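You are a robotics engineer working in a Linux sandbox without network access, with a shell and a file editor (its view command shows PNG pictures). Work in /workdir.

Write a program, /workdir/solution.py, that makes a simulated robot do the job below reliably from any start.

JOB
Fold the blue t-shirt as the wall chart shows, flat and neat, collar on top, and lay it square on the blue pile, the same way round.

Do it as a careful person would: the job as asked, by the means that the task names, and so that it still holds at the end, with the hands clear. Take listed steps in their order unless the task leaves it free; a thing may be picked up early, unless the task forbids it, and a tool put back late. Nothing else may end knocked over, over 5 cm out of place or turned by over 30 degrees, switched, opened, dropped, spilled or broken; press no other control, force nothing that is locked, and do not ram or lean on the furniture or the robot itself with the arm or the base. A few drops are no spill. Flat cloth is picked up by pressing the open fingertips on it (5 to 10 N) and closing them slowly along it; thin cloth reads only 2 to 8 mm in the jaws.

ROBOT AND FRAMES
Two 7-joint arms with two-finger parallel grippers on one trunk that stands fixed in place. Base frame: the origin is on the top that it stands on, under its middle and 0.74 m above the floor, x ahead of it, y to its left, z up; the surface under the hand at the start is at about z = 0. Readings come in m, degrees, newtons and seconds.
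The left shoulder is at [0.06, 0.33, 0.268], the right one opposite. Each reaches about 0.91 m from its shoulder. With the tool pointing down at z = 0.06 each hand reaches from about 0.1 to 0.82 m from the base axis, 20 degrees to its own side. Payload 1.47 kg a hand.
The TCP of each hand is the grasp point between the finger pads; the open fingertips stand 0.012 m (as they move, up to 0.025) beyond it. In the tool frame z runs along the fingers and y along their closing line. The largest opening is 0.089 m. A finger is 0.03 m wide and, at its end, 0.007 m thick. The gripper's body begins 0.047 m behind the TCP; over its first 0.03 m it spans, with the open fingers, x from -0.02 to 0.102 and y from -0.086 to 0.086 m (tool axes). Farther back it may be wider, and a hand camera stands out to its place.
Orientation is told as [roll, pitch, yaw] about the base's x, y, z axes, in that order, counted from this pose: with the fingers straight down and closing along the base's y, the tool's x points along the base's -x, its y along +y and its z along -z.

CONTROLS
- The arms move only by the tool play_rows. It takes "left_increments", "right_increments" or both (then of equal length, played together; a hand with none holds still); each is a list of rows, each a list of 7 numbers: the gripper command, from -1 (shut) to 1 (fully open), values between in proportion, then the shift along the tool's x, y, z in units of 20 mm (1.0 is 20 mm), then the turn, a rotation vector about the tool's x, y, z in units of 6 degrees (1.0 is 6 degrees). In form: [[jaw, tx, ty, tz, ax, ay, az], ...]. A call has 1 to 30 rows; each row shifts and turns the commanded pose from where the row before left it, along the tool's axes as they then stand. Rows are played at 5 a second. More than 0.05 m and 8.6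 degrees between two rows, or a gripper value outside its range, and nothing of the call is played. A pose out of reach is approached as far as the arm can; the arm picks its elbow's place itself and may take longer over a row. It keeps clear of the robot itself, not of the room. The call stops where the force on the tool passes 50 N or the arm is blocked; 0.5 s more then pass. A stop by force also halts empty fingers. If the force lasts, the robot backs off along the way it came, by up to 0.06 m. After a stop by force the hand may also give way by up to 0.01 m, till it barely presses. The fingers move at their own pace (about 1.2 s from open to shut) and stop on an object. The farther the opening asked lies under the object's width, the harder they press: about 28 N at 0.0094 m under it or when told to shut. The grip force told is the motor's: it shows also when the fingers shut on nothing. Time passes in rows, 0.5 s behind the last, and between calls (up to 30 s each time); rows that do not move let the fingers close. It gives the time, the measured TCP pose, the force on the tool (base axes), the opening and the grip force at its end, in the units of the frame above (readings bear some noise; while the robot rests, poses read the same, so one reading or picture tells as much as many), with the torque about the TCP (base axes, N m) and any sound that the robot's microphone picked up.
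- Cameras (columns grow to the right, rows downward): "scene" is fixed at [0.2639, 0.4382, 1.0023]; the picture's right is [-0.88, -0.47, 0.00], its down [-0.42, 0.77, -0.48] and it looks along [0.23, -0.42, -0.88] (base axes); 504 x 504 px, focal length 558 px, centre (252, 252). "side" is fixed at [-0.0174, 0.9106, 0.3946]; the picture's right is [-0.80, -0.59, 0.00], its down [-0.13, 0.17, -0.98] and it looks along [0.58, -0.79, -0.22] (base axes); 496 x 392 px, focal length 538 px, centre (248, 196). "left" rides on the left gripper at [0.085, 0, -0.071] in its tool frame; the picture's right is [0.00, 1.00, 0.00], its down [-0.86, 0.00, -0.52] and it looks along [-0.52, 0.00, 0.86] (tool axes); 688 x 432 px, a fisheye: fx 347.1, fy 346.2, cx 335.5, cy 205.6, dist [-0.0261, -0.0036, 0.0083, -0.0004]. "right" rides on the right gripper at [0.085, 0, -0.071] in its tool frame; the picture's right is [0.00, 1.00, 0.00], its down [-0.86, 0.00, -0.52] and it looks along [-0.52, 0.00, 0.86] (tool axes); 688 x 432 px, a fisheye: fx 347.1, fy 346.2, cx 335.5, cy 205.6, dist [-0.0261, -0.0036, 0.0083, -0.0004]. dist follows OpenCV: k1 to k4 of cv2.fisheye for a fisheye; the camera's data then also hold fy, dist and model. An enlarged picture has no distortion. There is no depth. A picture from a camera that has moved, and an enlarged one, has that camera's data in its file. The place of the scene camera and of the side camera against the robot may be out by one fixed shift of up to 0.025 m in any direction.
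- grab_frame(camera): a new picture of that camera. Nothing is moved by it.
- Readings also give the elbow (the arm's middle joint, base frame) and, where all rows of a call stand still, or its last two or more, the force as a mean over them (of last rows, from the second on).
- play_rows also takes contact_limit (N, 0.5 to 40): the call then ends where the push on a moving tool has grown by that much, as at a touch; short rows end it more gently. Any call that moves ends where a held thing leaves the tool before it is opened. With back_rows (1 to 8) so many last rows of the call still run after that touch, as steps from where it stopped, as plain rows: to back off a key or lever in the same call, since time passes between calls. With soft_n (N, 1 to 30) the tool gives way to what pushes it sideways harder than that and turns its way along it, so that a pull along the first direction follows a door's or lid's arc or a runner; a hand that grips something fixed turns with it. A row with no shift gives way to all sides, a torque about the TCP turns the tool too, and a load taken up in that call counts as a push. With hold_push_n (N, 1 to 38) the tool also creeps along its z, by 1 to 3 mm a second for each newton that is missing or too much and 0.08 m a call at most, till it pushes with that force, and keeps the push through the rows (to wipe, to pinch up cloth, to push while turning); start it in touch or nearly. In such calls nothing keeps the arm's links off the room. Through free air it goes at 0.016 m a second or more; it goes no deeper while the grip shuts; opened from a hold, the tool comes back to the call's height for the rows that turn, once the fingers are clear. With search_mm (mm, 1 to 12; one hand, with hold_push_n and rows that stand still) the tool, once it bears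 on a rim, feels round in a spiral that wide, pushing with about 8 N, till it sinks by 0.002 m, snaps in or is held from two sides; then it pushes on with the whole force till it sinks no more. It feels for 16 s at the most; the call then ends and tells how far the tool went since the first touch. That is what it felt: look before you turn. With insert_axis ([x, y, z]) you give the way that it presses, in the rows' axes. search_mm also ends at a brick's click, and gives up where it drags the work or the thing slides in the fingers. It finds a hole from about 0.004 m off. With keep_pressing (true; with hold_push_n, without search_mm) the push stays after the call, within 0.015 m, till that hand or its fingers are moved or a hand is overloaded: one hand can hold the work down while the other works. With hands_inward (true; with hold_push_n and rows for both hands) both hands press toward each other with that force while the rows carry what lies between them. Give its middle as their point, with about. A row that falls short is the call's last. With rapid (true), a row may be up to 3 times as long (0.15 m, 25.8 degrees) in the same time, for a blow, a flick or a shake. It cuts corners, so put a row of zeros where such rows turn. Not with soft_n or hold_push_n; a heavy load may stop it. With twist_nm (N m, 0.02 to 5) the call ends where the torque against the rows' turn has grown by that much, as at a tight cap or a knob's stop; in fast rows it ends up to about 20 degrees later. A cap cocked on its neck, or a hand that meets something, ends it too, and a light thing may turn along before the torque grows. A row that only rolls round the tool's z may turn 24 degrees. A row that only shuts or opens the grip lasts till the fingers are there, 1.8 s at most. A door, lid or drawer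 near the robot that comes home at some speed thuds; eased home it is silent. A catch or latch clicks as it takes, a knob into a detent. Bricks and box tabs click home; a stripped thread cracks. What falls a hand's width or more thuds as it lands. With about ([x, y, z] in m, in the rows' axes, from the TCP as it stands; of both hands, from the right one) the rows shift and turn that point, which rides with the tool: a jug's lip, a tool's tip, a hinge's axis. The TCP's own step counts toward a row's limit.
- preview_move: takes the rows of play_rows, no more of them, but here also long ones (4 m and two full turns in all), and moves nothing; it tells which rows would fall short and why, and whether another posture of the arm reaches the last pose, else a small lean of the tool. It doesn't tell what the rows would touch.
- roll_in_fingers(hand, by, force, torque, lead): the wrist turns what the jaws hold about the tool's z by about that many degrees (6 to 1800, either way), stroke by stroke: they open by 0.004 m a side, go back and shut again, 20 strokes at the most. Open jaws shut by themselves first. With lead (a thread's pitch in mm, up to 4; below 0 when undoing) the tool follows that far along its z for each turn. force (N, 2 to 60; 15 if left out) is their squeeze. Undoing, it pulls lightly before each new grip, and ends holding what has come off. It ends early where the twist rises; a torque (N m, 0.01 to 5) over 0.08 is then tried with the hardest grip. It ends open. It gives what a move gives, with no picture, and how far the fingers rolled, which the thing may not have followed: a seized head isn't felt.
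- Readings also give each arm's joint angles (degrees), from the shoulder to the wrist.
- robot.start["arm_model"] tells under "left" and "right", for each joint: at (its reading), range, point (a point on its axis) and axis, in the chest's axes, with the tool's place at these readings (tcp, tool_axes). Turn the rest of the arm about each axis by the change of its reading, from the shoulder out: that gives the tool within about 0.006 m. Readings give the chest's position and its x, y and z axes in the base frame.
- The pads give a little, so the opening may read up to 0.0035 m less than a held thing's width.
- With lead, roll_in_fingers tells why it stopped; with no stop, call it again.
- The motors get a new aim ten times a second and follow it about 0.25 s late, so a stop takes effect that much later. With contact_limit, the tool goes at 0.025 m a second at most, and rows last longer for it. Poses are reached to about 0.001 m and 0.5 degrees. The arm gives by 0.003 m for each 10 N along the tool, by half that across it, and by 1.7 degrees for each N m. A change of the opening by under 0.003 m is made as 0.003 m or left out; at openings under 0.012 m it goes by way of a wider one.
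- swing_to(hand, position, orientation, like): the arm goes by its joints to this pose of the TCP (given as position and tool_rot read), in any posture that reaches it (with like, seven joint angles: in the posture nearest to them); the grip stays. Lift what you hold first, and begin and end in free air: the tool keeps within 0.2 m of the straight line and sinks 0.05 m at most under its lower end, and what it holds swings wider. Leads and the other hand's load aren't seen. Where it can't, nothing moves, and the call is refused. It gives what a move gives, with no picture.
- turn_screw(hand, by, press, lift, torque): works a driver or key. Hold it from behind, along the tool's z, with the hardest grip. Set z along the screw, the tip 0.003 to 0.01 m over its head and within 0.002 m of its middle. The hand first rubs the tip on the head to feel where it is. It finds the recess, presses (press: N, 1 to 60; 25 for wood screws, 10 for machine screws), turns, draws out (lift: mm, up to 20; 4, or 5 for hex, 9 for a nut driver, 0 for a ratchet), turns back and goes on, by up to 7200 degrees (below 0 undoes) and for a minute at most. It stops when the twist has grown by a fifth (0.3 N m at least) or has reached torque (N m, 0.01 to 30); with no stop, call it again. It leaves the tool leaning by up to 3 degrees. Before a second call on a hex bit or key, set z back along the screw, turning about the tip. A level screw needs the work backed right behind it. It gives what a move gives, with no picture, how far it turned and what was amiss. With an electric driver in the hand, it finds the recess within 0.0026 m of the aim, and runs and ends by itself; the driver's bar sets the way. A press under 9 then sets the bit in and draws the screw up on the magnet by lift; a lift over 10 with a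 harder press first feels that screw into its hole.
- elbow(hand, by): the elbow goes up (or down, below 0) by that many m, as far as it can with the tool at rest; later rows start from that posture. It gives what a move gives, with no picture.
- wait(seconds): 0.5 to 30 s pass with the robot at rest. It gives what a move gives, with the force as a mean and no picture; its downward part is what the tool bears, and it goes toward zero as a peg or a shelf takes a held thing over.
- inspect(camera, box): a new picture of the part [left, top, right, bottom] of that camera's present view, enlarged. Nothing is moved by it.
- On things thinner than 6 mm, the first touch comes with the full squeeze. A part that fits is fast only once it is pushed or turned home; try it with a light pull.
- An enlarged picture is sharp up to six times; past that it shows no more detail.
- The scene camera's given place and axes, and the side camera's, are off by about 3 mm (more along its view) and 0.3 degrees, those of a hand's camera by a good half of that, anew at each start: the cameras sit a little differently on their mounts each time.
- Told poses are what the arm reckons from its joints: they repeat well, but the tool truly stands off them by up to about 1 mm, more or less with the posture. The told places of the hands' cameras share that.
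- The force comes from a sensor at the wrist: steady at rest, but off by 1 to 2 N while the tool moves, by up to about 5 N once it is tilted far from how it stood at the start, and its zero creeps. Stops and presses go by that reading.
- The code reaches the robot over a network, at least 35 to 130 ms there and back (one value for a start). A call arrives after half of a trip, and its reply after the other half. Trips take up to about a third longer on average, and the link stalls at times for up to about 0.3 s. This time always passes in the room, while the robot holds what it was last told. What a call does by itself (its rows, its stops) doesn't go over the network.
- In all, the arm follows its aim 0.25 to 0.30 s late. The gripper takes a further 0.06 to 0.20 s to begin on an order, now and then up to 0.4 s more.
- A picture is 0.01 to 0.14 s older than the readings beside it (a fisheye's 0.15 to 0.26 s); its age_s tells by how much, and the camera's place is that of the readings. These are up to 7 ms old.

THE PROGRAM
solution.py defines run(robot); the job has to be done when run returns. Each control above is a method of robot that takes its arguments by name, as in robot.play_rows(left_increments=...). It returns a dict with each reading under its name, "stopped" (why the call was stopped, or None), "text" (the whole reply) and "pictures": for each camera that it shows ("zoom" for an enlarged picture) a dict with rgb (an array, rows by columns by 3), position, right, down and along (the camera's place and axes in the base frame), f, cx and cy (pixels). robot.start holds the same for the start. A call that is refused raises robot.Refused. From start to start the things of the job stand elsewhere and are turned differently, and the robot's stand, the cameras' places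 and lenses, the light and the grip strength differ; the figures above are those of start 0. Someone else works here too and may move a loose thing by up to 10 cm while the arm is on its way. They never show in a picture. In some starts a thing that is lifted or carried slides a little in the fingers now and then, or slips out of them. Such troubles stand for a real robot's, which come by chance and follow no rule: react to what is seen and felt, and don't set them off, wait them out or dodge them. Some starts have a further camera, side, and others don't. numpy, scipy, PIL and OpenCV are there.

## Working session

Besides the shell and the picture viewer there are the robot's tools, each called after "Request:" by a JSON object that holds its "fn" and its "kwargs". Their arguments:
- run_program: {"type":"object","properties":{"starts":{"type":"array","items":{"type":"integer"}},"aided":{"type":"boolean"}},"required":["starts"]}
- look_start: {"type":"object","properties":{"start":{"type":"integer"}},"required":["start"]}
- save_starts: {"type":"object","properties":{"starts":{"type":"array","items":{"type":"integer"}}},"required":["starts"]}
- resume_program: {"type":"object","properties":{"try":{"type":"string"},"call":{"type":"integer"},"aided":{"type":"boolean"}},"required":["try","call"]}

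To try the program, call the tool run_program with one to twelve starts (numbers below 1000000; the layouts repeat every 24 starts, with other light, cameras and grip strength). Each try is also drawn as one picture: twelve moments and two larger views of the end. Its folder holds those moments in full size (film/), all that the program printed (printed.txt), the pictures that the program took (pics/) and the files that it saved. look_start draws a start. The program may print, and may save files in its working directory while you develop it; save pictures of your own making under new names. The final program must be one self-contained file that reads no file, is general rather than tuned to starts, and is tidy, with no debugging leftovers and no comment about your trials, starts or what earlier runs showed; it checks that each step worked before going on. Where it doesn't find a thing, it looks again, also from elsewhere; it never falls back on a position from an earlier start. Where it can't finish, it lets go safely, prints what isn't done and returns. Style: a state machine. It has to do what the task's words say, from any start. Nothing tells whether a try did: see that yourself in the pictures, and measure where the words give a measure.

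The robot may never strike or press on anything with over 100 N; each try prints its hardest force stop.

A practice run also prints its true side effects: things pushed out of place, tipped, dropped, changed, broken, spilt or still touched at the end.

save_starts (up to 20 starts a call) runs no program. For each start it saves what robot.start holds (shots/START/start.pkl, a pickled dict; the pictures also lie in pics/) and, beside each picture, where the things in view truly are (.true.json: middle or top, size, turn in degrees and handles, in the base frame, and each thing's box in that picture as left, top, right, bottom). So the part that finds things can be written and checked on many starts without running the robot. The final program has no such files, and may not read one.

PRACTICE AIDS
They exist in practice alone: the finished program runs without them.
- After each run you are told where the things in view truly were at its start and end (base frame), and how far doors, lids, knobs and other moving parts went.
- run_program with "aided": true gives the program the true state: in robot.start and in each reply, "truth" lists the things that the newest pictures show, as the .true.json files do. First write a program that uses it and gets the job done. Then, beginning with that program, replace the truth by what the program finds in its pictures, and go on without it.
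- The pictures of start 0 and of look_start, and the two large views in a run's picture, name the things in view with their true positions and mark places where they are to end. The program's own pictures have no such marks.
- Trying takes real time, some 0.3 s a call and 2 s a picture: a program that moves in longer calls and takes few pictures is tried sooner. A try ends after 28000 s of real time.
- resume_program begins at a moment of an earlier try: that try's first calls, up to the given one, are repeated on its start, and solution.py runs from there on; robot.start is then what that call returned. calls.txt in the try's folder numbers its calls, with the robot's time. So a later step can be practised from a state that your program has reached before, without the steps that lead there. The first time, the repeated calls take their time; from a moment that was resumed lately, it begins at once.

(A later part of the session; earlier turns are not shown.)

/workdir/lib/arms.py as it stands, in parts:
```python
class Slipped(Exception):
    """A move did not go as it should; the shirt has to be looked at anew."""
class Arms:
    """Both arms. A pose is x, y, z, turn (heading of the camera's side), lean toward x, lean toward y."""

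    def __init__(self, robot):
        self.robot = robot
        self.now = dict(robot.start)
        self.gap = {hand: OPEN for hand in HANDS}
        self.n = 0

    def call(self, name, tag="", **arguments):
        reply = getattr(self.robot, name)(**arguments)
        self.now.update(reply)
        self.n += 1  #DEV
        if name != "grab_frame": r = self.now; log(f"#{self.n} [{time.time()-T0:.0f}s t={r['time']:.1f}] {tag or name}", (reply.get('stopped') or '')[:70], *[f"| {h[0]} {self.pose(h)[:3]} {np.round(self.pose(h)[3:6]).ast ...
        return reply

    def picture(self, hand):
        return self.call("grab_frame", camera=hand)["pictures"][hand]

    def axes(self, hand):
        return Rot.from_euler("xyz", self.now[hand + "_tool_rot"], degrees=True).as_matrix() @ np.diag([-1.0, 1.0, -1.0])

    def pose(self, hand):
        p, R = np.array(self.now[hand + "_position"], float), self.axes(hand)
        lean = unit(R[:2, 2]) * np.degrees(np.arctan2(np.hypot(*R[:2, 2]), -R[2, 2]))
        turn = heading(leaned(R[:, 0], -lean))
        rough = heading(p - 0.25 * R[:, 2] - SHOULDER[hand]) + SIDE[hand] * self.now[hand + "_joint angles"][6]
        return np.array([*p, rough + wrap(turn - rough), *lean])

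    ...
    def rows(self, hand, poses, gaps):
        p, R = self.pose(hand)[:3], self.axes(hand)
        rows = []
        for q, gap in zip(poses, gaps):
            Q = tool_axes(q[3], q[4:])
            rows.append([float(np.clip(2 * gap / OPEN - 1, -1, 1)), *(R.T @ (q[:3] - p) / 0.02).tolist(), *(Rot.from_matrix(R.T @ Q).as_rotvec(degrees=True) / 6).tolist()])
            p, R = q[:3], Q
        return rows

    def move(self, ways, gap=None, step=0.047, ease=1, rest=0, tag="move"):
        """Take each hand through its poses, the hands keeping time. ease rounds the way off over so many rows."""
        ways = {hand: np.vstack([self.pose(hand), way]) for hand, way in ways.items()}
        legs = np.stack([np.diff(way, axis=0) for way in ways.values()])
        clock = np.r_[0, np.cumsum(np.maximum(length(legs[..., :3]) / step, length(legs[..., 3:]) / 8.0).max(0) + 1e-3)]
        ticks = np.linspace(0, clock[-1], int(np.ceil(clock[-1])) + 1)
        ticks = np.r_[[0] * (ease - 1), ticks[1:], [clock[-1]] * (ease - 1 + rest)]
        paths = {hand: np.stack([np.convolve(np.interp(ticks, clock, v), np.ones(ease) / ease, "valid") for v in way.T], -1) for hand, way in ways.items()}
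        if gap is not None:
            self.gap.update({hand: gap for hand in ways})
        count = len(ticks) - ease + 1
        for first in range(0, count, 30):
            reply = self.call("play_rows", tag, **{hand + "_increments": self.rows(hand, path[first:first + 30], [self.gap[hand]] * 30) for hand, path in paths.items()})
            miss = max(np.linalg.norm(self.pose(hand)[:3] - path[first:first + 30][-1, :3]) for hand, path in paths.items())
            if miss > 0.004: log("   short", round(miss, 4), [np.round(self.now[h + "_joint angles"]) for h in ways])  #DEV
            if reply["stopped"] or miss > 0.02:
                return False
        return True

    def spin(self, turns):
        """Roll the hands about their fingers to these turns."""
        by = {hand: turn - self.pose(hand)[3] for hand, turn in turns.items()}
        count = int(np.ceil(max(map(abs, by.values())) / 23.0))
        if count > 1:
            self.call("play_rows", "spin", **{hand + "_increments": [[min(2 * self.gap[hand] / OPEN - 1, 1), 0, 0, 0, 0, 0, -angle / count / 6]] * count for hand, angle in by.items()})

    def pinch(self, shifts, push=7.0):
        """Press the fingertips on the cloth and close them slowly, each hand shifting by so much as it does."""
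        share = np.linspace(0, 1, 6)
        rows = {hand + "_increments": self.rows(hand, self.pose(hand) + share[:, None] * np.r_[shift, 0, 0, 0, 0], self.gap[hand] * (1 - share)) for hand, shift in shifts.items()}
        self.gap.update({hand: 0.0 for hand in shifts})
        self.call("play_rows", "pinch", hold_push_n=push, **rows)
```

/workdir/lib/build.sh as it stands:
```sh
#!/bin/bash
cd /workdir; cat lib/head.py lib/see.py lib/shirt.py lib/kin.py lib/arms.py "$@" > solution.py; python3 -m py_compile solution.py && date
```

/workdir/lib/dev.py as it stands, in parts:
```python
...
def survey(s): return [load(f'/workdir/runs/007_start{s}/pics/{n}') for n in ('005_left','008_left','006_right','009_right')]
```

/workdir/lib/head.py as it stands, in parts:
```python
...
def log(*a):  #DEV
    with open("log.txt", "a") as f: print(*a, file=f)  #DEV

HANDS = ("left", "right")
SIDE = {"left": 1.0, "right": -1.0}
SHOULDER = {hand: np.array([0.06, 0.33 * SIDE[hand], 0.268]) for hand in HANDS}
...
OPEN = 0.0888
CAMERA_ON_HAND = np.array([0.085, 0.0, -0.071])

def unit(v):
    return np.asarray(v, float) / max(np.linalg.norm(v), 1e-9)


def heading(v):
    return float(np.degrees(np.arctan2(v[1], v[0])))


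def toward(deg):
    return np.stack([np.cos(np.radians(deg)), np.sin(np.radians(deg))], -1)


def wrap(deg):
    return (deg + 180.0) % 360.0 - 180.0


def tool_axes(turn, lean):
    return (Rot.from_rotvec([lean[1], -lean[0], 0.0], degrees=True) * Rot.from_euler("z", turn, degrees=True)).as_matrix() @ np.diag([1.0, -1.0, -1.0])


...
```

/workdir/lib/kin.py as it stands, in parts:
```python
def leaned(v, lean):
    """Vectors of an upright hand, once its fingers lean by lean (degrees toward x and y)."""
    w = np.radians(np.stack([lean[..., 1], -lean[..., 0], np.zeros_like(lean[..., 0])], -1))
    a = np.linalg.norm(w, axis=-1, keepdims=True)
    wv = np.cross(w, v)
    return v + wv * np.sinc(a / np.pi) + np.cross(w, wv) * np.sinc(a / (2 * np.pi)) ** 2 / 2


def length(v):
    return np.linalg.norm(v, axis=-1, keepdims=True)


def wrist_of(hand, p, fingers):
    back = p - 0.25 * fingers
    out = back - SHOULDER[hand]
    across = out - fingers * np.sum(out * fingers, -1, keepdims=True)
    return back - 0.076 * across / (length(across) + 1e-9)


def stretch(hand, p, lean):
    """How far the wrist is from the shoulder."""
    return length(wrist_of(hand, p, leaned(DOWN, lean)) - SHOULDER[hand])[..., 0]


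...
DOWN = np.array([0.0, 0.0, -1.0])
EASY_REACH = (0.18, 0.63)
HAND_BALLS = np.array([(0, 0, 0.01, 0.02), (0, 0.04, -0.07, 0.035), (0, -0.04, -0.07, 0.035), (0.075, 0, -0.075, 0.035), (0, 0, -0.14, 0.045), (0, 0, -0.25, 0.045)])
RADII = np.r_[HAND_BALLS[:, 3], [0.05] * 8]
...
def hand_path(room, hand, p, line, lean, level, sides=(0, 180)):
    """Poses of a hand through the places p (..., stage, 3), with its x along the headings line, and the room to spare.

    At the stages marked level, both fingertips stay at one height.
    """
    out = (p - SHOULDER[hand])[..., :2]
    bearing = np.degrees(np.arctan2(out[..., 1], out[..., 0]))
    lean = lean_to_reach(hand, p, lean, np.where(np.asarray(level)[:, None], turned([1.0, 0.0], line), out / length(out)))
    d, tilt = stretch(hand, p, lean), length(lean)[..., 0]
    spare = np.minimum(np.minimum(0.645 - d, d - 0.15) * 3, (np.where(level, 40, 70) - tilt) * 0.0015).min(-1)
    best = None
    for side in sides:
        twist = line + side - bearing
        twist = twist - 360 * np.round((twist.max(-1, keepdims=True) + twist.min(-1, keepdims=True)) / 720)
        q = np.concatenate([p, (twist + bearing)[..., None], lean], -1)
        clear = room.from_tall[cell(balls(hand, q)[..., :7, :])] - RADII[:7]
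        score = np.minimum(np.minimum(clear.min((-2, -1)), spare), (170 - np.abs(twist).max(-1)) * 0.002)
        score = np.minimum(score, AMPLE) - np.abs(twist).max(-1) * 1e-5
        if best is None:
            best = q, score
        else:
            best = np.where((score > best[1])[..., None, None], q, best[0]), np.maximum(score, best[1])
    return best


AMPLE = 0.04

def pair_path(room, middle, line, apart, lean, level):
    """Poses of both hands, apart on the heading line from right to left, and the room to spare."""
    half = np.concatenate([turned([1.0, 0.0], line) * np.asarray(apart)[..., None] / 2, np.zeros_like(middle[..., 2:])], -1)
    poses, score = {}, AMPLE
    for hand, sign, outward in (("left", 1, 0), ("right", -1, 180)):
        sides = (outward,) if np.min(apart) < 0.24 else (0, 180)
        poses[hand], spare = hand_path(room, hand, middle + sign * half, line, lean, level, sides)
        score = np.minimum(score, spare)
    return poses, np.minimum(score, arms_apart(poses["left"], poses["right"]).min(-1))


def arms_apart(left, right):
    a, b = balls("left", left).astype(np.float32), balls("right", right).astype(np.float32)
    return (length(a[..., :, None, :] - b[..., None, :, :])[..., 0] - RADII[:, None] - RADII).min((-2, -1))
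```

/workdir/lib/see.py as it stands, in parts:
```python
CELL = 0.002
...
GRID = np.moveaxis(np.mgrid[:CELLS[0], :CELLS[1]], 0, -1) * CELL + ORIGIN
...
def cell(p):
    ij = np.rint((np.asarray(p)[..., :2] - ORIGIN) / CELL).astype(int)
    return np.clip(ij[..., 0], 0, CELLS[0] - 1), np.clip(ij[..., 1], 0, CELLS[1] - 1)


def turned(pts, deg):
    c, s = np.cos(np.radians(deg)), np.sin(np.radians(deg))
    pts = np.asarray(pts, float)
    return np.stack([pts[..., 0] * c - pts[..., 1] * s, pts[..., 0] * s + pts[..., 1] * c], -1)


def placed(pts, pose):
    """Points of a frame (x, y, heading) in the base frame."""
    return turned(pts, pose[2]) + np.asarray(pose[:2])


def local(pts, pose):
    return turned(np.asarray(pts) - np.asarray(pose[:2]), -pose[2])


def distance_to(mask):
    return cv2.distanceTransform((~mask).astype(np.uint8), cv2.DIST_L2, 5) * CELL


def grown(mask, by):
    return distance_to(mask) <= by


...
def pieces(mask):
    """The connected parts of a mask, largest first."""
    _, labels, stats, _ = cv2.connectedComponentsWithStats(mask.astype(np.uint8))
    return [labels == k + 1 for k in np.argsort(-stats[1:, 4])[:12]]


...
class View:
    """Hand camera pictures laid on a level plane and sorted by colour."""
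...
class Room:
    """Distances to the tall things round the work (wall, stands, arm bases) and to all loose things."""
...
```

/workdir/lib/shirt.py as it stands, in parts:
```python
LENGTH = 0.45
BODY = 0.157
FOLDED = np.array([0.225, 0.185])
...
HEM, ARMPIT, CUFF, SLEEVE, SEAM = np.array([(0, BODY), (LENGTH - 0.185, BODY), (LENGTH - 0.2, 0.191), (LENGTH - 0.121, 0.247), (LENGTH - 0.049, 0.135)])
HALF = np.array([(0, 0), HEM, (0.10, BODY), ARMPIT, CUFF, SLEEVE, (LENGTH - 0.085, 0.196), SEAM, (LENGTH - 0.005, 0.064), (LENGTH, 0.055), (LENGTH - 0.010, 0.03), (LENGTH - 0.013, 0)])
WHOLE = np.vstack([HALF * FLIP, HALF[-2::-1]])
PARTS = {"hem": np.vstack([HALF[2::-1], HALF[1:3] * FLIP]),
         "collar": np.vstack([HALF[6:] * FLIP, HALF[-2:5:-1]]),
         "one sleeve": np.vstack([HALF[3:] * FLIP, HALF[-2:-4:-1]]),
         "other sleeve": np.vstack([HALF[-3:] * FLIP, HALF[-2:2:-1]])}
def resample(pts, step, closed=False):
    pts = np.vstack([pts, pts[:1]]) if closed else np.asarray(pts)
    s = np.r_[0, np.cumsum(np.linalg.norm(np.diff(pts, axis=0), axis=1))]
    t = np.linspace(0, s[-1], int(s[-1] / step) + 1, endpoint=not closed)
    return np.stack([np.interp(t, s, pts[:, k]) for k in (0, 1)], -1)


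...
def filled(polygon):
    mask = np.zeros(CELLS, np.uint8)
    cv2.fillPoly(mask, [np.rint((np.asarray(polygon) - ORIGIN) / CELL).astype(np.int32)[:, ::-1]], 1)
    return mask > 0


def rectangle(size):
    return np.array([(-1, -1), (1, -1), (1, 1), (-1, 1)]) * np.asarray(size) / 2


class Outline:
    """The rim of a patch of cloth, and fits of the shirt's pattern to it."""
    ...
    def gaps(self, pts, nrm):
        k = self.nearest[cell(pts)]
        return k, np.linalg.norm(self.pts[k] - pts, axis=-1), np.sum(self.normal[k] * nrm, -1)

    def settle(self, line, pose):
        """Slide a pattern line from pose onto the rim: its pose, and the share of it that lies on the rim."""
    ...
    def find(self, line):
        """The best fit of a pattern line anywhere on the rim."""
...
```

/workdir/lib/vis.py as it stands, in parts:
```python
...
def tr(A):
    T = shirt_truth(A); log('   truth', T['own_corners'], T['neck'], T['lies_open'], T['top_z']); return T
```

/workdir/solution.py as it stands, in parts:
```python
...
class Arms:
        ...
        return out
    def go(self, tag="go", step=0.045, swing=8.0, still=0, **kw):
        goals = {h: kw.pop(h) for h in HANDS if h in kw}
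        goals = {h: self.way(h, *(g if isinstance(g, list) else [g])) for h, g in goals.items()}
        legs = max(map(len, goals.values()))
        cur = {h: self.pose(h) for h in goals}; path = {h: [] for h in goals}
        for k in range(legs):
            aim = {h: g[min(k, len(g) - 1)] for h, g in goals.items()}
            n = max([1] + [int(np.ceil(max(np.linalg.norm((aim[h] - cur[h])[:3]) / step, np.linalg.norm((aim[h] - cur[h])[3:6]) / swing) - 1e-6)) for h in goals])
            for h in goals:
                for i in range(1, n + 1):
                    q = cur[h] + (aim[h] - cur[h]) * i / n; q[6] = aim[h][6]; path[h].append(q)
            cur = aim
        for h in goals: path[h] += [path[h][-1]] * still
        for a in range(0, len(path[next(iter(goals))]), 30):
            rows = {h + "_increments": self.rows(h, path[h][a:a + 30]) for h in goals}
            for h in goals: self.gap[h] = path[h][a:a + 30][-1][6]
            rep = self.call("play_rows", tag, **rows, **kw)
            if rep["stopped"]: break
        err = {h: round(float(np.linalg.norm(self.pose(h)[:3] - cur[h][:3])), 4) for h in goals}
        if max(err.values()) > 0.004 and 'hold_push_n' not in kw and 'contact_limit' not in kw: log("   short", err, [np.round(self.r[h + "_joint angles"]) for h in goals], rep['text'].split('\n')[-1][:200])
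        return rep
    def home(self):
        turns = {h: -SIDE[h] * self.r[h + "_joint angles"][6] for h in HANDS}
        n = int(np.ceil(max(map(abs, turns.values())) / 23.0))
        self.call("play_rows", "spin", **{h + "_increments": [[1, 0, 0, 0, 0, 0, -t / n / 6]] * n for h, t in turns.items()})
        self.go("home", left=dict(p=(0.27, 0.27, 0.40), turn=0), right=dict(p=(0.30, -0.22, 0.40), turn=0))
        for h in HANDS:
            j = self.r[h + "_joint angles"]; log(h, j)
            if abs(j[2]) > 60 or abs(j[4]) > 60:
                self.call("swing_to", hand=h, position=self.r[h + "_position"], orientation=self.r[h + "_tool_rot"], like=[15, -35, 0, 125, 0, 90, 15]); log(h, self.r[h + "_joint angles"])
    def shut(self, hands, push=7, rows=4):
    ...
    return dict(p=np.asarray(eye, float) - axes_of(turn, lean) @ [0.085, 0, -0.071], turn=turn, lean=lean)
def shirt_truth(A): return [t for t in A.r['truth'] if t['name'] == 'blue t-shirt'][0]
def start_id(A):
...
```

```bash
cd /workdir; python3 - <<'E'
s=open('lib/kin.py').read()
s=s.replace("back = p - 0.25 * fingers","back = p - 0.275 * fingers")
s=s.replace("HAND_BALLS = np.array([(0, 0, 0.01, 0.02), (0, 0.04, -0.07, 0.035), (0, -0.04, -0.07, 0.035), (0.075, 0, -0.075, 0.035), (0, 0, -0.14, 0.045), (0, 0, -0.25, 0.045)])",
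 "HAND_BALLS = np.array([(0, 0, -0.015, 0.02), (0, 0.035, -0.095, 0.033), (0, -0.035, -0.095, 0.033), (0.075, 0, -0.1, 0.033), (0, 0, -0.165, 0.045), (0, 0, -0.275, 0.045)])")
s=s.replace("""    d, tilt = stretch(hand, p, lean), length(lean)[..., 0]
""","""    d, tilt = stretch(hand, p, lean), length(lean)[..., 0]
    p = p - DOWN * 0.014 * np.abs(np.sin(np.radians(np.sum(lean * toward(line), -1, keepdims=True))))
""").replace("turned([1.0, 0.0], line), out","toward(line), out")
a=s.index("def pair_path"); b=s.index("def arms_apart")
s=s[:a]+'''def pair_path(room, left, right, line, lean, level):
    """Poses of both hands, with line the heading from the right one to the left one, and the room to spare."""
    poses, score = {}, AMPLE
    close = length(left - right).min() < 0.24
    for hand, p, outward in (("left", left, 0), ("right", right, 180)):
        poses[hand], spare = hand_path(room, hand, p, line, lean, level, (outward,) if close else (0, 180))
        score = np.minimum(score, spare)
    return poses, np.minimum(score, arms_apart(poses["left"], poses["right"]).min(-1))


'''+s[b:]
open('lib/kin.py','w').write(s)
s=open('lib/arms.py').read()
s=s.replace('''p, R = np.array(self.now[hand + "_position"], float), self.axes(hand)
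''','''R = self.axes(hand)
        p = self.now[hand + "_position"] + TIP * R[:, 2]
''').replace("p - 0.25 * R[:, 2]","p - 0.275 * R[:, 2]").replace('p, R = self.pose(hand)[:3], self.axes(hand)','p, R = np.array(self.now[hand + "_position"]), self.axes(hand)')
s=s.replace("""            Q = tool_axes(q[3], q[4:])
""","""            Q = tool_axes(q[3], q[4:])
            tcp = q[:3] - TIP * Q[:, 2]
""").replace("(q[:3] - p) / 0.02","(tcp - p) / 0.02").replace("p, R = q[:3], Q","p, R = tcp, Q").replace("step=0.047","step=0.045").replace("A pose is x, y, z, turn","A pose is x, y, z of the shut fingertips, turn")
open('lib/arms.py','w').write(s)
s=open('lib/head.py').read()
s=s.replace("CAMERA_ON_HAND = np.array([0.085, 0.0, -0.071])","TIP = 0.025\nCAMERA_ON_HAND = np.array([0.085, 0.0, -0.071 - TIP])")
open('lib/head.py','w').write(s)
E
cat > lib/job1.py <<'E'


REST = {"left": np.array([0.27, 0.24, 0.38]), "right": np.array([0.30, -0.24, 0.38])}
PRINT_ON_PILE = np.array([-0.037, 0.004])


def prints(view):
    """Poses of the whole chest prints in view: the middle of the gold word, heading for the red star."""
    found = []
    for piece in pieces(grown(view.gold, 0.008)):
        word = GRID[piece & view.gold]
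        if not 0.0017 < len(word) * CELL**2 < 0.0042:
            continue
        middle = word.mean(0)
        star = GRID[view.red]
        star = star[np.abs(length(star - middle)[:, 0] - 0.042) < 0.016]
        if len(star) > 30:
            short = np.linalg.eigh(np.cov(word.T))[1][:, 0]
            found.append(np.array([*middle, heading(short * np.sign(short @ (star.mean(0) - middle)))]))
    return found


def find_pile(view, last=None):
    best = None
    for pose in prints(view):
        pose[:2] = placed(-PRINT_ON_PILE, pose)
        inside, around = (filled(placed(rectangle(FOLDED + more), pose)) for more in (-0.03, 0.09))
        score = view.cloth[inside].mean() - view.cloth[around & ~grown(inside, 0.035)].mean()
        if last is not None:
            score += 1 - np.linalg.norm(pose[:2] - last[:2]) / 0.12
        if score > 0.6 and (best is None or score > best[0]):
            best = score, pose
    return last if best is None else best[1]


def shadow_of(pose, height, eye):
    """The cells of a view from eye that a folded shirt of this height hides."""
    foot = placed(rectangle(FOLDED + 0.026), pose)
    top = eye[:2] + (foot - eye[:2]) * eye[2] / (eye[2] - height)
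    return filled(cv2.convexHull(np.vstack([foot, top]).astype(np.float32))[:, 0])


def in_frames(frames, pts):
    """Points (stage, 3) of each of the frames (..., 3) in the base frame."""
    pts = np.asarray(pts, float)
    xy = frames[..., None, :2] + turned(pts[:, :2], frames[..., 2:])
    return np.concatenate([xy, np.broadcast_to(pts[:, 2:], xy.shape[:-1] + (1,))], -1)


def beside(stages, v):
    return np.asarray(stages, float) + [0, v, 0]


def lay_stages(hang):
    return np.array([(hang + 0.06, 0, hang + 0.02), (0.05, 0, 0.035), (0, 0, 0.012)])


def arc(start, end, z0, z1):
    start, end = np.asarray(start, float), np.asarray(end, float)
    rise = 0.35 * np.linalg.norm(end - start)
    return np.array([(*start, z0), (*(start + 0.33 * (end - start)), z0 + rise), (*(start + 0.67 * (end - start)), z1 + rise), (*end, z1)])


def cover(polygon):
    """Points on the rim of a shape and inside it."""
    rim = resample(np.asarray(polygon, float), 0.03, closed=True)
    return np.vstack([rim, polygon, (rim[::2] + rim.mean(0)) / 2])


class Job:
    def __init__(self, robot):
        self.arms = Arms(robot)
        self.room = self.pile = None
        self.pile_top = 0.04
        self.last = None
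        self.lays = 0

    def truth(self, name="blue t-shirt"):
        return [t for t in self.arms.now['truth'] if t['name'] == name]

    def start(self):
        A = self.arms
        A.spin({hand: A.pose(hand)[3] - SIDE[hand] * A.now[hand + "_joint angles"][6] for hand in HANDS})
        A.move({hand: [*REST[hand], 0, 0, 0] for hand in HANDS}, tag="home")
        for hand in HANDS:
            joints = A.now[hand + "_joint angles"]
            if max(abs(joints[2]), abs(joints[4])) > 60:
                A.call("swing_to", hand=hand, position=A.now[hand + "_position"], orientation=A.now[hand + "_tool_rot"], like=[15, -35, 0, 125, 0, 90, 15])
        self.look()
        return self.judge

    def rest(self):
        A = self.arms
        ways = {}
        for hand in HANDS:
            q = A.pose(hand)
            twist = q[3] - heading(q[:3] - SHOULDER[hand])
            ways[hand] = [*REST[hand], heading(REST[hand] - SHOULDER[hand]) + twist - np.clip(twist, -40, 40), 0, 0]
            if np.linalg.norm(q[:3] - REST[hand]) < 0.01: ways[hand] = q
        A.move(ways, gap=OPEN, tag="rest")
        A.spin({hand: 0.0 for hand in HANDS})

    def look(self, over=(0.34, 0.18)):
        A = self.arms
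        self.rest()
        eye = np.array([*over, 0.56])
        if self.room is not None:
            spots = GRID[(self.room.from_tall > 0.13) & (length(GRID - SHOULDER["left"][:2])[..., 0] < 0.46) & (GRID[..., 0] > 0.28) & (GRID[..., 1] > 0.03)]
            eye[:2] = spots[np.argmin(length(spots - eye[:2]))]
        pictures = []
        for lean in (8, 36):
            A.move({"left": [*(eye - tool_axes(0, (lean, 0)) @ CAMERA_ON_HAND), 0, lean, 0]}, rest=1, tag="look")
            pictures.append(A.picture("left"))
        self.view = View(pictures)
        self.pile = find_pile(View(pictures, self.pile_top - 0.004), self.pile)
        self.hidden = shadow_of(self.pile, self.pile_top, eye)
        cloth = self.view.cloth & ~self.hidden
        if self.room is not None:
            cloth &= self.room.from_tall > -0.03
        else:
            cloth &= grown(self.view.bare & (length(GRID - eye[:2])[..., 0] < 0.33), 0.12)
        self.shirt = Outline(pieces(ndimage.binary_opening(cloth))[0])
        if self.room is None:
            self.room = Room(self.view, self.shirt.mask | self.hidden)
        pile = filled(placed(rectangle(FOLDED + 0.015), self.pile))
        self.free = np.minimum(self.room.from_any, distance_to(pile) - distance_to(~pile))
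        T = self.truth()
        log("LOOK", A.n, "pile", self.pile, "area", round(self.shirt.area, 4), *([T[0]['own_corners'], T[0]['neck'], T[0]['lies_open'], T[0]['top_z']] if T else []))

    def judge(self):
        self.fits = {name: self.shirt.find(line) for name, line in PARTS.items()}
        self.whole = max((self.shirt.settle(WHOLE, pose) for pose, _ in self.fits.values()), key=lambda f: f[1])
        log("JUDGE", {k: round(f[1], 2) for k, f in self.fits.items()}, self.whole)
        top = max((self.fits[k] for k in PARTS if k != "hem"), key=lambda f: f[1])
        hem = self.fits["hem"][1] > 0.8
        if self.whole[1] > 0.8 and (abs(wrap(self.whole[0][2] - 180)) < 50):
            return self.fold_sides
        if self.lays >= 5:
            return self.fold_sides if hem and self.whole[1] > 0.55 else None
        self.lays += 1
        if hem and not (self.last == "hem" and top[1] > 0.75):
            self.last = "hem"
            return self.lay_by_hem
        if top[1] > 0.75:
            self.last = "shoulders"
            self.top = top[0]
            return self.lay_by_shoulders
        if self.last == "string":
            self.last = "spread"
            return self.spread
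        self.last = "string"
        return self.string_out

    def spots(self, shape, headings, keep=2500):
        """Frames in which a shape has most room on the table, and that room."""
        frames = np.stack(np.meshgrid(np.arange(0.08, 0.75, 0.02), np.arange(-0.3, 0.6, 0.02), headings), -1).reshape(-1, 3)
        frames = frames[self.free[cell(frames)] > 0]
        fit = self.free[cell(frames[:, None, :2] + turned(cover(shape), frames[:, 2:]))].min(1)
        order = np.argsort(-fit)[:keep]
        return frames[order], np.minimum(fit[order], AMPLE)

    def both(self, frames, stages, apart, side, level=None):
        """Both hands through stages of the frames, the left one on this side of their x."""
        level = [False] * len(stages) if level is None else level
        line = frames[..., 2:] + 90 * side + np.zeros(len(stages))
        return pair_path(self.room, in_frames(frames, beside(stages, side * apart / 2)), in_frames(frames, beside(stages, -side * apart / 2)), line, np.zeros(2), level)

    def one(self, pts, line, lean, level):
        options = []
        for hand, other in (HANDS, HANDS[::-1]):
            q, score = hand_path(self.room, hand, pts, line + np.zeros(len(pts)), lean, level)
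            idle = np.r_[REST[other], 0, 0, 0]
            score = min(score, (arms_apart(q, idle) if hand == "left" else arms_apart(idle, q)).min())
            options.append(({hand: q}, float(score) + 0.005 * SIDE[hand]))
        return max(options, key=lambda o: o[1])

    def take(self, paths, shifts=None, gap=0.04):
        """Pinch the cloth at the first pose of each path."""
        A = self.arms
        shifts = shifts or {hand: np.zeros(2) for hand in paths}
        if "left" not in paths or abs(A.pose("left")[4]) > 1:
            A.move({"left": [*REST["left"], 0, 0, 0]}, tag="level")
        A.spin({hand: q[0, 3] - heading(q[0, :3] - SHOULDER[hand]) + heading(REST[hand] - SHOULDER[hand]) for hand, q in paths.items()})
        down = {hand: q[0] - np.r_[shifts[hand], 0, 0, 0, 0] for hand, q in paths.items()}
        if not A.move({hand: [q + [0, 0, 0.09, 0, 0, 0], q + [0, 0, 0.02, 0, 0, 0]] for hand, q in down.items()}, gap=gap, tag="over"):
            raise Slipped("the hands did not get to the cloth")
        A.move(down, step=0.01, tag="down")
        A.pinch(shifts)

    def carry(self, paths, tag="carry", **how):
        A = self.arms
        if not A.move(paths, tag=tag, **how) or not all(map(A.holds, paths)):
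            raise Slipped("the cloth did not come along")

    def let_go(self, hands, wipe=(0, 0), shots=False):
        A = self.arms
        if shots: A.picture(list(hands)[0])
        A.move({hand: A.pose(hand) for hand in hands}, gap=0.03, tag="open")
        if shots: A.picture(list(hands)[0])
        ways = {}
        for hand in hands:
            q = A.pose(hand) + [*wipe, 0.15 * np.linalg.norm(wipe), 0, 0, 0]
            back = q - np.r_[0.04 * leaned(DOWN, q[4:]), 0, 0, 0]
            ways[hand] = [q, back, back + [0, 0, 0.05, 0, 0, 0]]
        A.move(ways, step=0.025, tag="away")

    def string_out(self):
        rim, mask = self.shirt.pts, self.shirt.mask
        sharp = 1 - ndimage.gaussian_filter(mask.astype(np.float32), 0.014 / CELL)[cell(rim)]
        sharp += 0.6 * length(rim - self.shirt.middle)[:, 0] - 0.3 * (distance_to(self.hidden)[cell(rim)] < 0.04) - 0.3 * (self.room.from_tall[cell(rim)] < 0.07)
        tip = rim[np.argmax(sharp)]
        inward = unit(GRID[mask & (length(GRID - tip)[..., 0] < 0.035)].mean(0) - tip)
        grip, spare = self.one(np.array([[*(tip + 0.018 * inward), 0.005]]), heading(inward) + 90, np.zeros(2), [True])
        hand, = grip
        frames, fit = self.spots([(0, -0.03), (0.25, -0.08), (0.53, -0.05), (0.53, 0.05), (0.25, 0.08), (0, 0.03)], SIDE[hand] * np.arange(-150, -29, 15.0))
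        stages = np.array([(0.55, 0, 0.54), (0.07, 0, 0.06), (0, 0, 0.012)])
        line = frames[:, 2:] + np.zeros(3)
        _, alone = hand_path(self.room, hand, in_frames(frames, stages), line, np.zeros(2), [False] * 3)
        _, again = self.both(frames + np.c_[0.25 * toward(frames[:, 2]), 90 + 0 * fit], [(0, 0, 0.004)], 0.48, SIDE[hand], [True])
        k = np.argmax(np.min([fit, alone, again], 0) + 0.1 * (fit + alone + again) - 1e-4 * np.abs(np.abs(frames[:, 2]) - 90))
        log("STRING", hand, tip, spare, frames[k], fit[k], alone[k], again[k])
        pts = np.vstack([grip[hand][0, :3], [*self.shirt.middle, 0.3], in_frames(frames[k], stages)])
        bearing = np.array([heading(p - SHOULDER[hand]) for p in pts])
        twist = grip[hand][0, 3] - bearing[0]
        end = frames[k, 2] - bearing[-1] + 180 * np.arange(-3, 4)
        end = end[np.argmin(np.abs(end - twist) + 10 * np.maximum(np.abs(end) - 150, 0))]
        path, _ = hand_path(self.room, hand, pts, bearing + np.interp(range(5), [0, 3], [twist, end]), np.zeros(2), [True] + [False] * 4, sides=(0,))
        self.take(grip)
        self.carry({hand: path[1:3]}, "lift", ease=5)
        self.carry({hand: path[3:]}, "lay", ease=3, step=0.04)
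        self.let_go([hand])
        self.look(placed((0.22, 0), frames[k]))
        return self.judge

    def relay(self, a, b, inward, bite, shape, hang, headings, extra=None, gap=0.04):
        """Pinch the cloth at a and b, lift it clear and draw it down flat where there is most room."""
        if not -1 < heading(a - b) <= 180:
            a, b = b, a
        apart, line = np.linalg.norm(a - b), heading(a - b)
        frames, fit = self.spots(shape, headings)
        side = np.where(wrap(frames[:, 2]) > -90, np.where(wrap(frames[:, 2]) < 90, 1, -1), -1)
        score = np.zeros(len(frames))
        for s in (1, -1):
            if (side == s).any():
                terms = [fit[side == s], self.both(frames[side == s], lay_stages(hang), apart, s)[1]] + (extra(frames[side == s], s) if extra else [])
                score[side == s] = np.min(terms, 0) + 0.1 * np.sum(terms, 0)
        k = np.argmax(score - 5e-5 * np.abs(wrap(2 * frames[:, 2])))
        frame, side = frames[k], side[k]
        end = line + wrap(frame[2] + 90 * side - line)
        middle = np.vstack([[*(a + b) / 2, 0.003], [*((a + b) / 2 + 0.7 * (self.shirt.middle - (a + b) / 2)), 0.6 * hang], in_frames(frame, lay_stages(hang))])
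        lines = np.array([line, line + 0.3 * (end - line), end, end, end])
        half = np.c_[toward(lines) * (apart - 0.002) / 2, np.zeros(5)]
        paths, spare = pair_path(self.room, middle + half, middle - half, lines, np.zeros(2), [True] + [False] * 4)
        log("RELAY", self.last, a, b, round(apart, 3), frame, side, fit[k], score[k], spare)
        self.take(paths, {hand: inward * gap / 2 for hand in HANDS}, gap)
        self.carry({hand: q[1:3] for hand, q in paths.items()}, "lift", ease=6)
        try: self.arms.call("grab_frame", camera="side")
        except self.arms.robot.Refused: pass
        self.carry({hand: q[3:] for hand, q in paths.items()}, "lay", ease=3, step=0.035)
        self.let_go(HANDS, wipe=-0.02 * V['wipe'] * toward(frame[2]), shots=True)
        self.look(placed((hang / 2, 0), frame))
        return self.judge

    def spread(self):
        rim = self.shirt.pts[::2]
        i, j = np.unravel_index(np.argmax(length(rim[:, None] - rim)), (len(rim), len(rim)))
        ends = [GRID[self.shirt.mask & (length(GRID - rim[k])[..., 0] < 0.028)].mean(0) for k in (i, j)]
        half = np.linalg.norm(ends[0] - ends[1]) / 2 + 0.015
        return self.relay(*ends, np.zeros(2), 0, [(-0.02, -half), (0.33, -0.15), (0.33, 0.15), (-0.02, half)], 0.33, np.arange(0, 360, 10.0), gap=0.05)

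    def lay_by_shoulders(self):
        grips = []
        for sign in (1, -1):
            for v in (V['seam'], 0.135, 0.11, 0.085, 0.06):
                edge = np.array([np.interp(v, HALF[:4:-1, 1], HALF[:4:-1, 0]), sign * v])
                if self.shirt.gaps(placed(edge, self.top), np.zeros(2))[1] < 0.008:
                    break
            grips.append(edge - [0.022, 0])
        u = np.mean(grips, 0)[0]
        return self.relay(*placed(grips, self.top), -toward(self.top[2]), 0.02, (WHOLE - [u, 0]) * [-1, 1], u, np.arange(0, 360, 10.0),
                          lambda frames, s: [self.both(frames, [(u - 0.015, 0, 0.003)], 0.28, s, [True])[1]])

    def lay_by_hem(self):
        pose = self.fits["hem"][0]
        bite = V['bite']
        grips = placed([(bite, BODY - 0.016), (bite, 0.016 - BODY)], pose)
        return self.relay(*grips, toward(pose[2]), bite, WHOLE - [bite, 0], LENGTH - bite, np.arange(140, 221, 10.0),
                          lambda frames, s: [self.both(frames, [(0, 0, 0.003), (0.21, 0, 0.15), (0.4, 0, 0.003)], 0.14, s, [True, False, True])[1]])

    def fold_over(self, pose, starts, ends, z=0.003, z1=0.011, tag="fold", bite=None):
        """Pinch at the points starts (in the shirt's frame) and lay them over onto the points ends."""
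        way = unit(turned(np.subtract(ends[0], starts[0]), pose[2]))
        arcs = [in_frames(pose, arc(s, e, z, z1)) for s, e in zip(starts, ends)]
        lean = -way * np.array([0, 0.2, 0.7, 1])[:, None] * V['lean']
        level = [True, False, False, False]
        if len(arcs) == 1:
            paths, spare = self.one(arcs[0], heading(way) + 90, lean, level)
        else:
            options = []
            for l, r in (arcs, arcs[::-1]):
                line = heading(way) + 90 * np.sign(turned(way, 90) @ (l - r)[0, :2])
                options.append(pair_path(self.room, l, r, line + np.zeros(4), lean, level))
            paths, spare = max(options, key=lambda o: o[1])
        log("FOLD", tag, list(paths), np.round(starts, 3).tolist(), np.round(ends, 3).tolist(), spare)
        if spare < -0.015 and len(arcs) == 2: return False
        gap = V['gap']
        self.take(paths, {hand: way * gap / 2 * V['shift'] for hand in paths}, gap)
        self.carry({hand: q[1:] for hand, q in paths.items()}, tag, ease=2, step=0.03)
        self.let_go(paths, wipe=0.025 * V['wipe'] * way, shots=True)
        return True

    def fold_sides(self):
        pose = self.whole[0]
        bite, F = V['bite'], FOLDED[1] / 2
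        def corner(at, sign):
            """the rim's outermost point near where a corner should be"""
            rim = local(self.shirt.pts, pose) * [1, sign]
            near = rim[length(rim - at)[:, 0] < 0.06]
            if not len(near): return at
            return near[np.argmax(near @ ([-0.7, 0.7] if at is HEM else [0, 1]))]
        def job(at, sign):
            c = corner(at, sign)
            off = np.array([0.016, -bite]) if at is HEM else np.array([-0.003, -bite - 0.006])
            return (c + off) * [1, sign], np.array([(at + off)[0], 2 * F - (at + off)[1] + 0.008]) * [1, sign]
        for sign in (1, -1):
            if V['order'] == 'two' and self.fold_over(pose, *zip(job(HEM, sign), job(SLEEVE, sign)), tag="side2"):
                self.look(placed((LENGTH / 2, 0), pose))
                continue
            for at in ((HEM, SLEEVE) if V['order'] == 'hem' else (SLEEVE, HEM)):
                s, e = job(at, sign)
                self.fold_over(pose, [s], [e], tag="side", z1=0.011 if at is HEM else 0.014)
                self.look(placed((LENGTH / 2, 0), pose))
        self.flat = pose
        return self.fold_hem

    def measure(self, pose):
        """Pose of the cloth's upright box, from the middle of its hem end, and its length and width."""
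        (cx, cy), size, angle = cv2.minAreaRect(self.shirt.pts.astype(np.float32))
        turn = pose[2] + (angle - pose[2] + 45) % 90 - 45
        rim = local(self.shirt.pts, [0, 0, turn])
        low, high = np.percentile(rim, [4, 96], axis=0)
        log("MEASURE", high - low, turn - pose[2], rim.max(0) - rim.min(0))
        return np.array([*turned([low[0], (low[1] + high[1]) / 2], turn), turn]), high - low

    def fold_hem(self):
        pose, size = self.measure(self.flat)
        bite = V['bite']
        vs = [0.0] if V['hemhands'] == 1 else [0.07, -0.07]
        end = size[0] - 0.01 - bite - 0.008
        if not self.fold_over(pose, [(bite, v) for v in vs], [(end, v) for v in vs], z=0.004, z1=0.018, tag="hem"):
            self.fold_over(pose, [(bite, 0)], [(end, 0)], z=0.004, z1=0.018, tag="hem")
        self.look(placed((0.33, 0), pose))
        return self.turn_over

    def turn_over(self):
        pose, size = self.measure(self.flat)
        bite = V['bite'] + 0.01
        collar = V['end'] == 'collar'
        u = size[0] - bite if collar else bite
        hang = size[0] - bite
        T = self.truth("folded blue t-shirt")
        log("pile truth", T)
        if collar:
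            frame = np.array([*placed((hang - size[0] / 2 - 0.005, 0), self.pile), self.pile[2] + 180])
        else:
            frame = np.array([*placed((size[0] / 2 - hang + 0.005, 0), self.pile), self.pile[2]])
        stages = np.array([(hang + 0.03, 0, hang + 0.02), (0.04, 0, 0.05), (0, 0, 0.018)]) + [0, 0, self.pile_top]
        line = wrap(pose[2] - 90)
        end = self.pile[2] + 90
        middle = np.vstack([[*placed((u, 0), pose), 0.007], [*placed((size[0] / 2, 0), pose), 0.8 * hang], [*placed((size[0] / 2, 0), pose), hang + 0.07], in_frames(frame, stages)])
        lines = np.array([line, line, line, end, end, end])
        half = np.c_[toward(lines) * 0.068, np.zeros(6)]
        lean = toward(frame[2]) * np.array([0, 0, 0, 0, 0.8, 1])[:, None] * V['lean']
        paths, spare = pair_path(self.room, middle + half, middle - half, lines, lean, [True] + [False] * 5)
        log("TURN", V['end'], frame, spare)
        inward = toward(pose[2]) * (-1 if collar else 1)
        gap = 0.05
        self.take(paths, {hand: inward * gap / 2 * V['shift'] for hand in HANDS}, gap)
        self.carry({hand: q[1:4] for hand, q in paths.items()}, "lift", ease=4, step=0.04)
        self.carry({hand: q[4:] for hand, q in paths.items()}, "lay", ease=2, step=0.03)
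        self.let_go(HANDS, wipe=-0.025 * V['wipe'] * toward(frame[2]), shots=True)
        A = self.arms
        self.rest()
        for lean in (8, 36):
            A.move({"right": [*(np.array([*self.pile[:2], 0.42]) - tool_axes(0, (lean, 0)) @ CAMERA_ON_HAND), 0, lean, 0]}, rest=1, tag="look")
            A.picture("right")
        log("END", self.truth())
        return None


V = {}
def run(robot):
    import traceback
    job = Job(robot)
    key = tuple(job.truth()[0]['centre'][:2])
    rows = {(0.425,0.044):('sleeve',.015,1,0,0,2,'collar',.135,.04),   #5
            (0.415,0.044):('sleeve',.025,1,0,0,2,'fold',.11,.04),   #7
            (0.415,0.069):('sleeve',.015,1,30,0,2,'collar',.16,.04),  #9
            (0.391,0.065):('sleeve',.015,1,0,1,1,'collar',.135,.04), #12
            (0.408,0.038):('hem',.015,1,0,1,2,'fold',.16,.04),      #13
            (0.479,0.136):('hem',.025,1,30,0,2,'fold',.11,.04),   #14
            (0.374,0.101):('hem',.015,0,0,0,1,'fold',.135,.03),     #17
            (0.477,0.055):('two',.02,1,0,1,2,'collar',.135,.04),    #18
            (0.318,0.134):('sleeve',.02,0,0,1,2,'fold',.16,.04),    #23
            (0.43,0.158):('two',.02,1,30,1,2,'collar',.11,.05)}     #3
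    V.update(zip(('order','bite','shift','lean','wipe','hemhands','end','seam','gap'), rows.get(key, rows[(0.425,0.044)])))
    log(V)
    state = job.start
    while state and job.arms.now['time'] < 420:
        try:
            try:
                state = state()
            except Slipped as e:
                log("SLIPPED", e)
                job.let_go(HANDS); job.look(); job.last = None
                state = job.judge if state.__name__ not in ('fold_sides', 'fold_hem', 'turn_over') else None
        except Exception:
            log(traceback.format_exc()); return
E
lib/build.sh lib/job1.py
cat > lib/mock.py <<'E'
"""kinematic mock: perfect arms, synthetic pictures; scripted shirt shapes"""
import numpy as np, cv2, json, sys, importlib.util
from scipy.spatial.transform import Rotation as Rot
from lib import dev as D
class Mock:
    class Refused(Exception): pass
    def __init__(s, n, shapes):
        s.start=D.start(n); s.start['truth']=D.truth(n); s.shapes=shapes; s.k=-1; s.t=0; s.n=n
        s.p={h:np.array(s.start[h+'_position'],float) for h in D.HANDS}
        s.R={h:Rot.from_euler('xyz',s.start[h+'_tool_rot'],degrees=True).as_matrix()@np.diag([-1.,1,-1]) for h in D.HANDS}
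        s.j7={h:s.start[h+'_joint angles'][6] for h in D.HANDS}; s.w={h:.0888 for h in D.HANDS}
        v=D.View(D.survey(n)[:2]); s.bg=v.rgb.copy(); s.bare=np.median(v.rgb[v.bare],0); s.sv=D.survey(n)
        T=[t for t in D.truth(n) if t['name']=='blue t-shirt'][0]; s.heap=D.length(D.GRID-T['centre'][:2])[...,0]<0.135
        s.dropped=[]
    def tw(s,h):
        R=s.R[h]; lean=D.unit(R[:2,2])*np.degrees(np.arctan2(np.hypot(*R[:2,2]),-R[2,2])); return D.heading(D.leaned(R[:,0],-lean))-D.heading(s.p[h]-0.25*R[:,2]-D.SHOULDER[h])
    def rep(s):
        r={'time':s.t,'stopped':None,'text':''}
        for h in D.HANDS:
            r[h+'_position']=s.p[h].tolist(); r[h+'_tool_rot']=Rot.from_matrix(s.R[h]@np.diag([-1.,1,-1])).as_euler('xyz',degrees=True).tolist()
            r[h+'_opening']=max(s.w[h],.003); r[h+'_joint angles']=[0,0,0,0,0,0,s.j7[h]]; r[h+'_wrist_force']=[0,0,0]
        return r
    def play_rows(s,**kw):
        n=set(); opened=[]
        for h in D.HANDS:
            rows=kw.get(h+'_increments')
            if rows is None: continue
            json.dumps(rows); n.add(len(rows)); assert 1<=len(rows)<=30
            for r in rows:
                r=np.array(r); assert -1<=r[0]<=1 and np.linalg.norm(r[1:4])*.02<=.05,r
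                assert np.linalg.norm(r[4:])*6<=(24 if not r[1:6].any() else 8.6),r
                a=s.tw(h); s.p[h]=s.p[h]+s.R[h]@r[1:4]*.02; s.R[h]=s.R[h]@Rot.from_rotvec(r[4:]*6,degrees=True).as_matrix()
                s.j7[h]+=D.SIDE[h]*D.wrap(s.tw(h)-a)
                if abs(s.j7[h])>175: print('J7',h,round(s.j7[h]),s.t)
                w=(r[0]+1)/2*.0888
                if s.w[h]<.001<w: opened.append(h)
                s.w[h]=w
        assert len(n)==1; s.t+=n.pop()*.2+.6
        if opened: s.k+=1; s.dropped=[s.p[h][:2].copy() for h in opened]
        return s.rep()
    def swing_to(s,**kw): return s.rep()
    def grab_frame(s,camera):
        if camera=='side': raise s.Refused()
        h=camera; c=dict(s.sv[0]); R=s.R[h]; c.update(position=s.p[h]+R@[.085,0,-.071],right=R@[0,1,0],down=R@[-.856,0,-.517],along=R@[-.517,0,.856])
        top=s.bg.copy()
        if s.k>=0:
            top[s.heap]=s.bare; top[D.filled(s.shapes(s))]=(25,35,90)
        u,v=np.meshgrid(np.arange(688.),np.arange(432.)); x=(u-c['cx'])/c['f']; y=(v-c['cy'])/c['fy']; rd=np.hypot(x,y); th=rd.copy()
        for _ in range(4): th=rd/np.polyval([*c['dist'][::-1],1],th**2)
        d=np.stack([x*np.sin(th)/(rd+1e-9),y*np.sin(th)/(rd+1e-9),np.cos(th)],-1)@np.array([c['right'],c['down'],c['along']])
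        P=c['position']+d*(-c['position'][2]/np.minimum(d[...,2:],-1e-3)); ij=((P[...,:2]-D.ORIGIN)/D.CELL).astype(np.float32)
        c['rgb']=cv2.remap(top.astype(np.uint8),ij[...,1],ij[...,0],cv2.INTER_LINEAR)
        return dict(s.rep(),pictures={h:c})
def program():
    spec=importlib.util.spec_from_file_location('sol','/workdir/solution.py'); m=importlib.util.module_from_spec(spec); spec.loader.exec_module(m); return m
E
cat > t.py <<'E'
from lib.dev import *
from lib.mock import *
def shapes(m):
    k=m.k; d=m.dropped
    if k==0: return np.array([d[0]+[0.01,0],d[0]+[0.06,-0.2],d[0]+[0,-0.4],d[0]+[-.05,-.2]])
    if k==1: return placed(WHOLE[WHOLE[:,0]>0.2],[0.12,0.27,0])
    if k==2: return placed(rectangle([0.3,0.314]),[0.42,0.27,0])
    P=[0.62,0.27,180]
    if k<7: return placed(WHOLE,P)
    if k==7: return placed(rectangle([.45,.185])+[.225,0],P)
    return placed(rectangle([.225,.185])+[.337,0],P)
if os.path.exists('log.txt'): os.remove('log.txt')
M=Mock(20,shapes); t=time.time(); program().run(M); print(time.time()-t,M.t)
E
python3 t.py; grep -v '^#' log.txt | cut -c1-200
```

```text
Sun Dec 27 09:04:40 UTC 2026
J7 right 177 221.20000000000002
J7 right 178 221.20000000000002
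J7 right 179 221.20000000000002
J7 right 180 221.20000000000002
J7 right 179 221.20000000000002
J7 right 178 221.20000000000002
J7 right 177 221.20000000000002
J7 right 175 221.20000000000002
4.190683603286743 245.40000000000003
{'order': 'sleeve', 'bite': 0.015, 'shift': 1, 'lean': 0, 'wipe': 0, 'hemhands': 2, 'end': 'collar', 'seam': 0.135, 'gap': 0.04}
LOOK 7 pile [ 0.393 -0.128 34.117] area 0.0352 [[0.422, 0.246, 0.001], [0.397, 0.23, 0.002], [0.43, 0.159, 0.001], [0.339, 0.255, 0.006]] [0.498, 0.204, 0.012] 0.24 0.062
JUDGE {'hem': 0.38, 'collar': 0.4, 'one sleeve': 0.37, 'other sleeve': 0.42} (array([  0.508,   0.191, 191.387]), 0.13144661196793953)
STRING left [0.299 0.216] 0.044426413739636975 [  0.62   0.46 -90.  ] 0.04 0.03896930682103718 0.039220947570770125
LOOK 22 pile [ 0.405 -0.123 34.416] area 0.0217 [[0.422, 0.246, 0.001], [0.397, 0.23, 0.002], [0.43, 0.159, 0.001], [0.339, 0.255, 0.006]] [0.498, 0.204, 0.012] 0.24 0.062
JUDGE {'hem': 0.42, 'collar': 0.58, 'one sleeve': 0.63, 'other sleeve': 0.63} (array([   1.009,    0.199, -198.462]), 0.18918182126326463)
RELAY spread [0.629 0.433] [0.62  0.087] 0.346 [  0.64   0.32 180.  ] -1 0.04 0.04718271936142068 0.03921240667603643
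LOOK 39 pile [ 0.402 -0.118 34.875] area 0.0646 [[0.422, 0.246, 0.001], [0.397, 0.23, 0.002], [0.43, 0.159, 0.001], [0.339, 0.255, 0.006]] [0.498, 0.204, 0.012] 0.24 0.062
JUDGE {'hem': 0.6, 'collar': 1.0, 'one sleeve': 0.94, 'other sleeve': 0.99} (array([0.119, 0.27 , 0.002]), 0.4772584030410842)
RELAY shoulders [0.498 0.405] [0.498 0.135] 0.27 [0.22 0.22 0.  ] 1 0.034362797 0.04562474300179728 0.03912294430015932
LOOK 55 pile [ 0.398 -0.125 34.213] area 0.093 [[0.422, 0.246, 0.001], [0.397, 0.23, 0.002], [0.43, 0.159, 0.001], [0.339, 0.255, 0.006]] [0.498, 0.204, 0.012] 0.24 0.062
JUDGE {'hem': 1.0, 'collar': 0.44, 'one sleeve': 0.67, 'other sleeve': 0.67} (array([  0.569,   0.271, 180.   ]), 0.49699414909449074)
RELAY hem [0.554 0.412] [0.554 0.13 ] 0.282 [  0.66   0.24 170.  ] -1 0.04 -0.0009415822116638165 -0.004844078587923183
LOOK 72 pile [ 0.4   -0.121 34.443] area 0.1472 [[0.422, 0.246, 0.001], [0.397, 0.23, 0.002], [0.43, 0.159, 0.001], [0.339, 0.255, 0.006]] [0.498, 0.204, 0.012] 0.24 0.062
JUDGE {'hem': 1.0, 'collar': 0.99, 'one sleeve': 0.97, 'other sleeve': 0.97} (array([  0.62 ,   0.271, 180.008]), 0.9727589772856563)
FOLD side ['left'] [[0.324, 0.224]] [[0.326, -0.033]] 0.044493855155884075
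LOOK 88 pile [ 0.397 -0.122 34.176] area 0.1473 [[0.422, 0.246, 0.001], [0.397, 0.23, 0.002], [0.43, 0.159, 0.001], [0.339, 0.255, 0.006]] [0.498, 0.204, 0.012] 0.24 0.062
FOLD side ['left'] [[0.019, 0.139]] [[0.016, 0.051]] 0.04481604978793513
LOOK 103 pile [ 0.397 -0.122 34.176] area 0.1473 [[0.422, 0.246, 0.001], [0.397, 0.23, 0.002], [0.43, 0.159, 0.001], [0.339, 0.255, 0.006]] [0.498, 0.204, 0.012] 0.24 0.062
FOLD side ['left'] [[0.322, -0.222]] [[0.326, 0.033]] 0.04464724903062197
LOOK 119 pile [ 0.397 -0.122 34.176] area 0.1473 [[0.422, 0.246, 0.001], [0.397, 0.23, 0.002], [0.43, 0.159, 0.001], [0.339, 0.255, 0.006]] [0.498, 0.204, 0.012] 0.24 0.062
FOLD side ['left'] [[0.019, -0.14]] [[0.016, -0.051]] 0.044937334445813916
LOOK 135 pile [ 0.397 -0.122 34.176] area 0.0815 [[0.422, 0.246, 0.001], [0.397, 0.23, 0.002], [0.43, 0.159, 0.001], [0.339, 0.255, 0.006]] [0.498, 0.204, 0.012] 0.24 0.062
MEASURE [0.448 0.182] -0.0076556599172477036 [0.448 0.182]
FOLD hem ['left', 'right'] [[0.015, 0.07], [0.015, -0.07]] [[0.415, 0.07], [0.415, -0.07]] 0.008752442555236495
LOOK 151 pile [ 0.39  -0.122 34.013] area 0.0408 [[0.422, 0.246, 0.001], [0.397, 0.23, 0.002], [0.43, 0.159, 0.001], [0.339, 0.255, 0.006]] [0.498, 0.204, 0.012] 0.24 0.062
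MEASURE [0.224 0.182] -0.0076556599172477036 [0.224 0.182]
pile truth [{'name': 'folded blue t-shirt', 'centre': [0.393, -0.13, 0.031], 'size': [0.189, 0.229, 0.021], 'yaw': -59.0, 'tilt': 0, 'foot_top_z': [0.021, 0.042], 'box': [331, 233, 453, 350]}, {'name'
TURN collar [  0.458  -0.076 214.013] -0.05081069201179201
END [{'name': 'blue t-shirt', 'centre': [0.418, 0.215, 0.022], 'corners': [[0.348, 0.316, 0.003], [0.366, 0.121, 0.011], [0.516, 0.16, 0.002], [0.454, 0.338, 0.023]], 'top_z': 0.062, 'own_corners': [[
```

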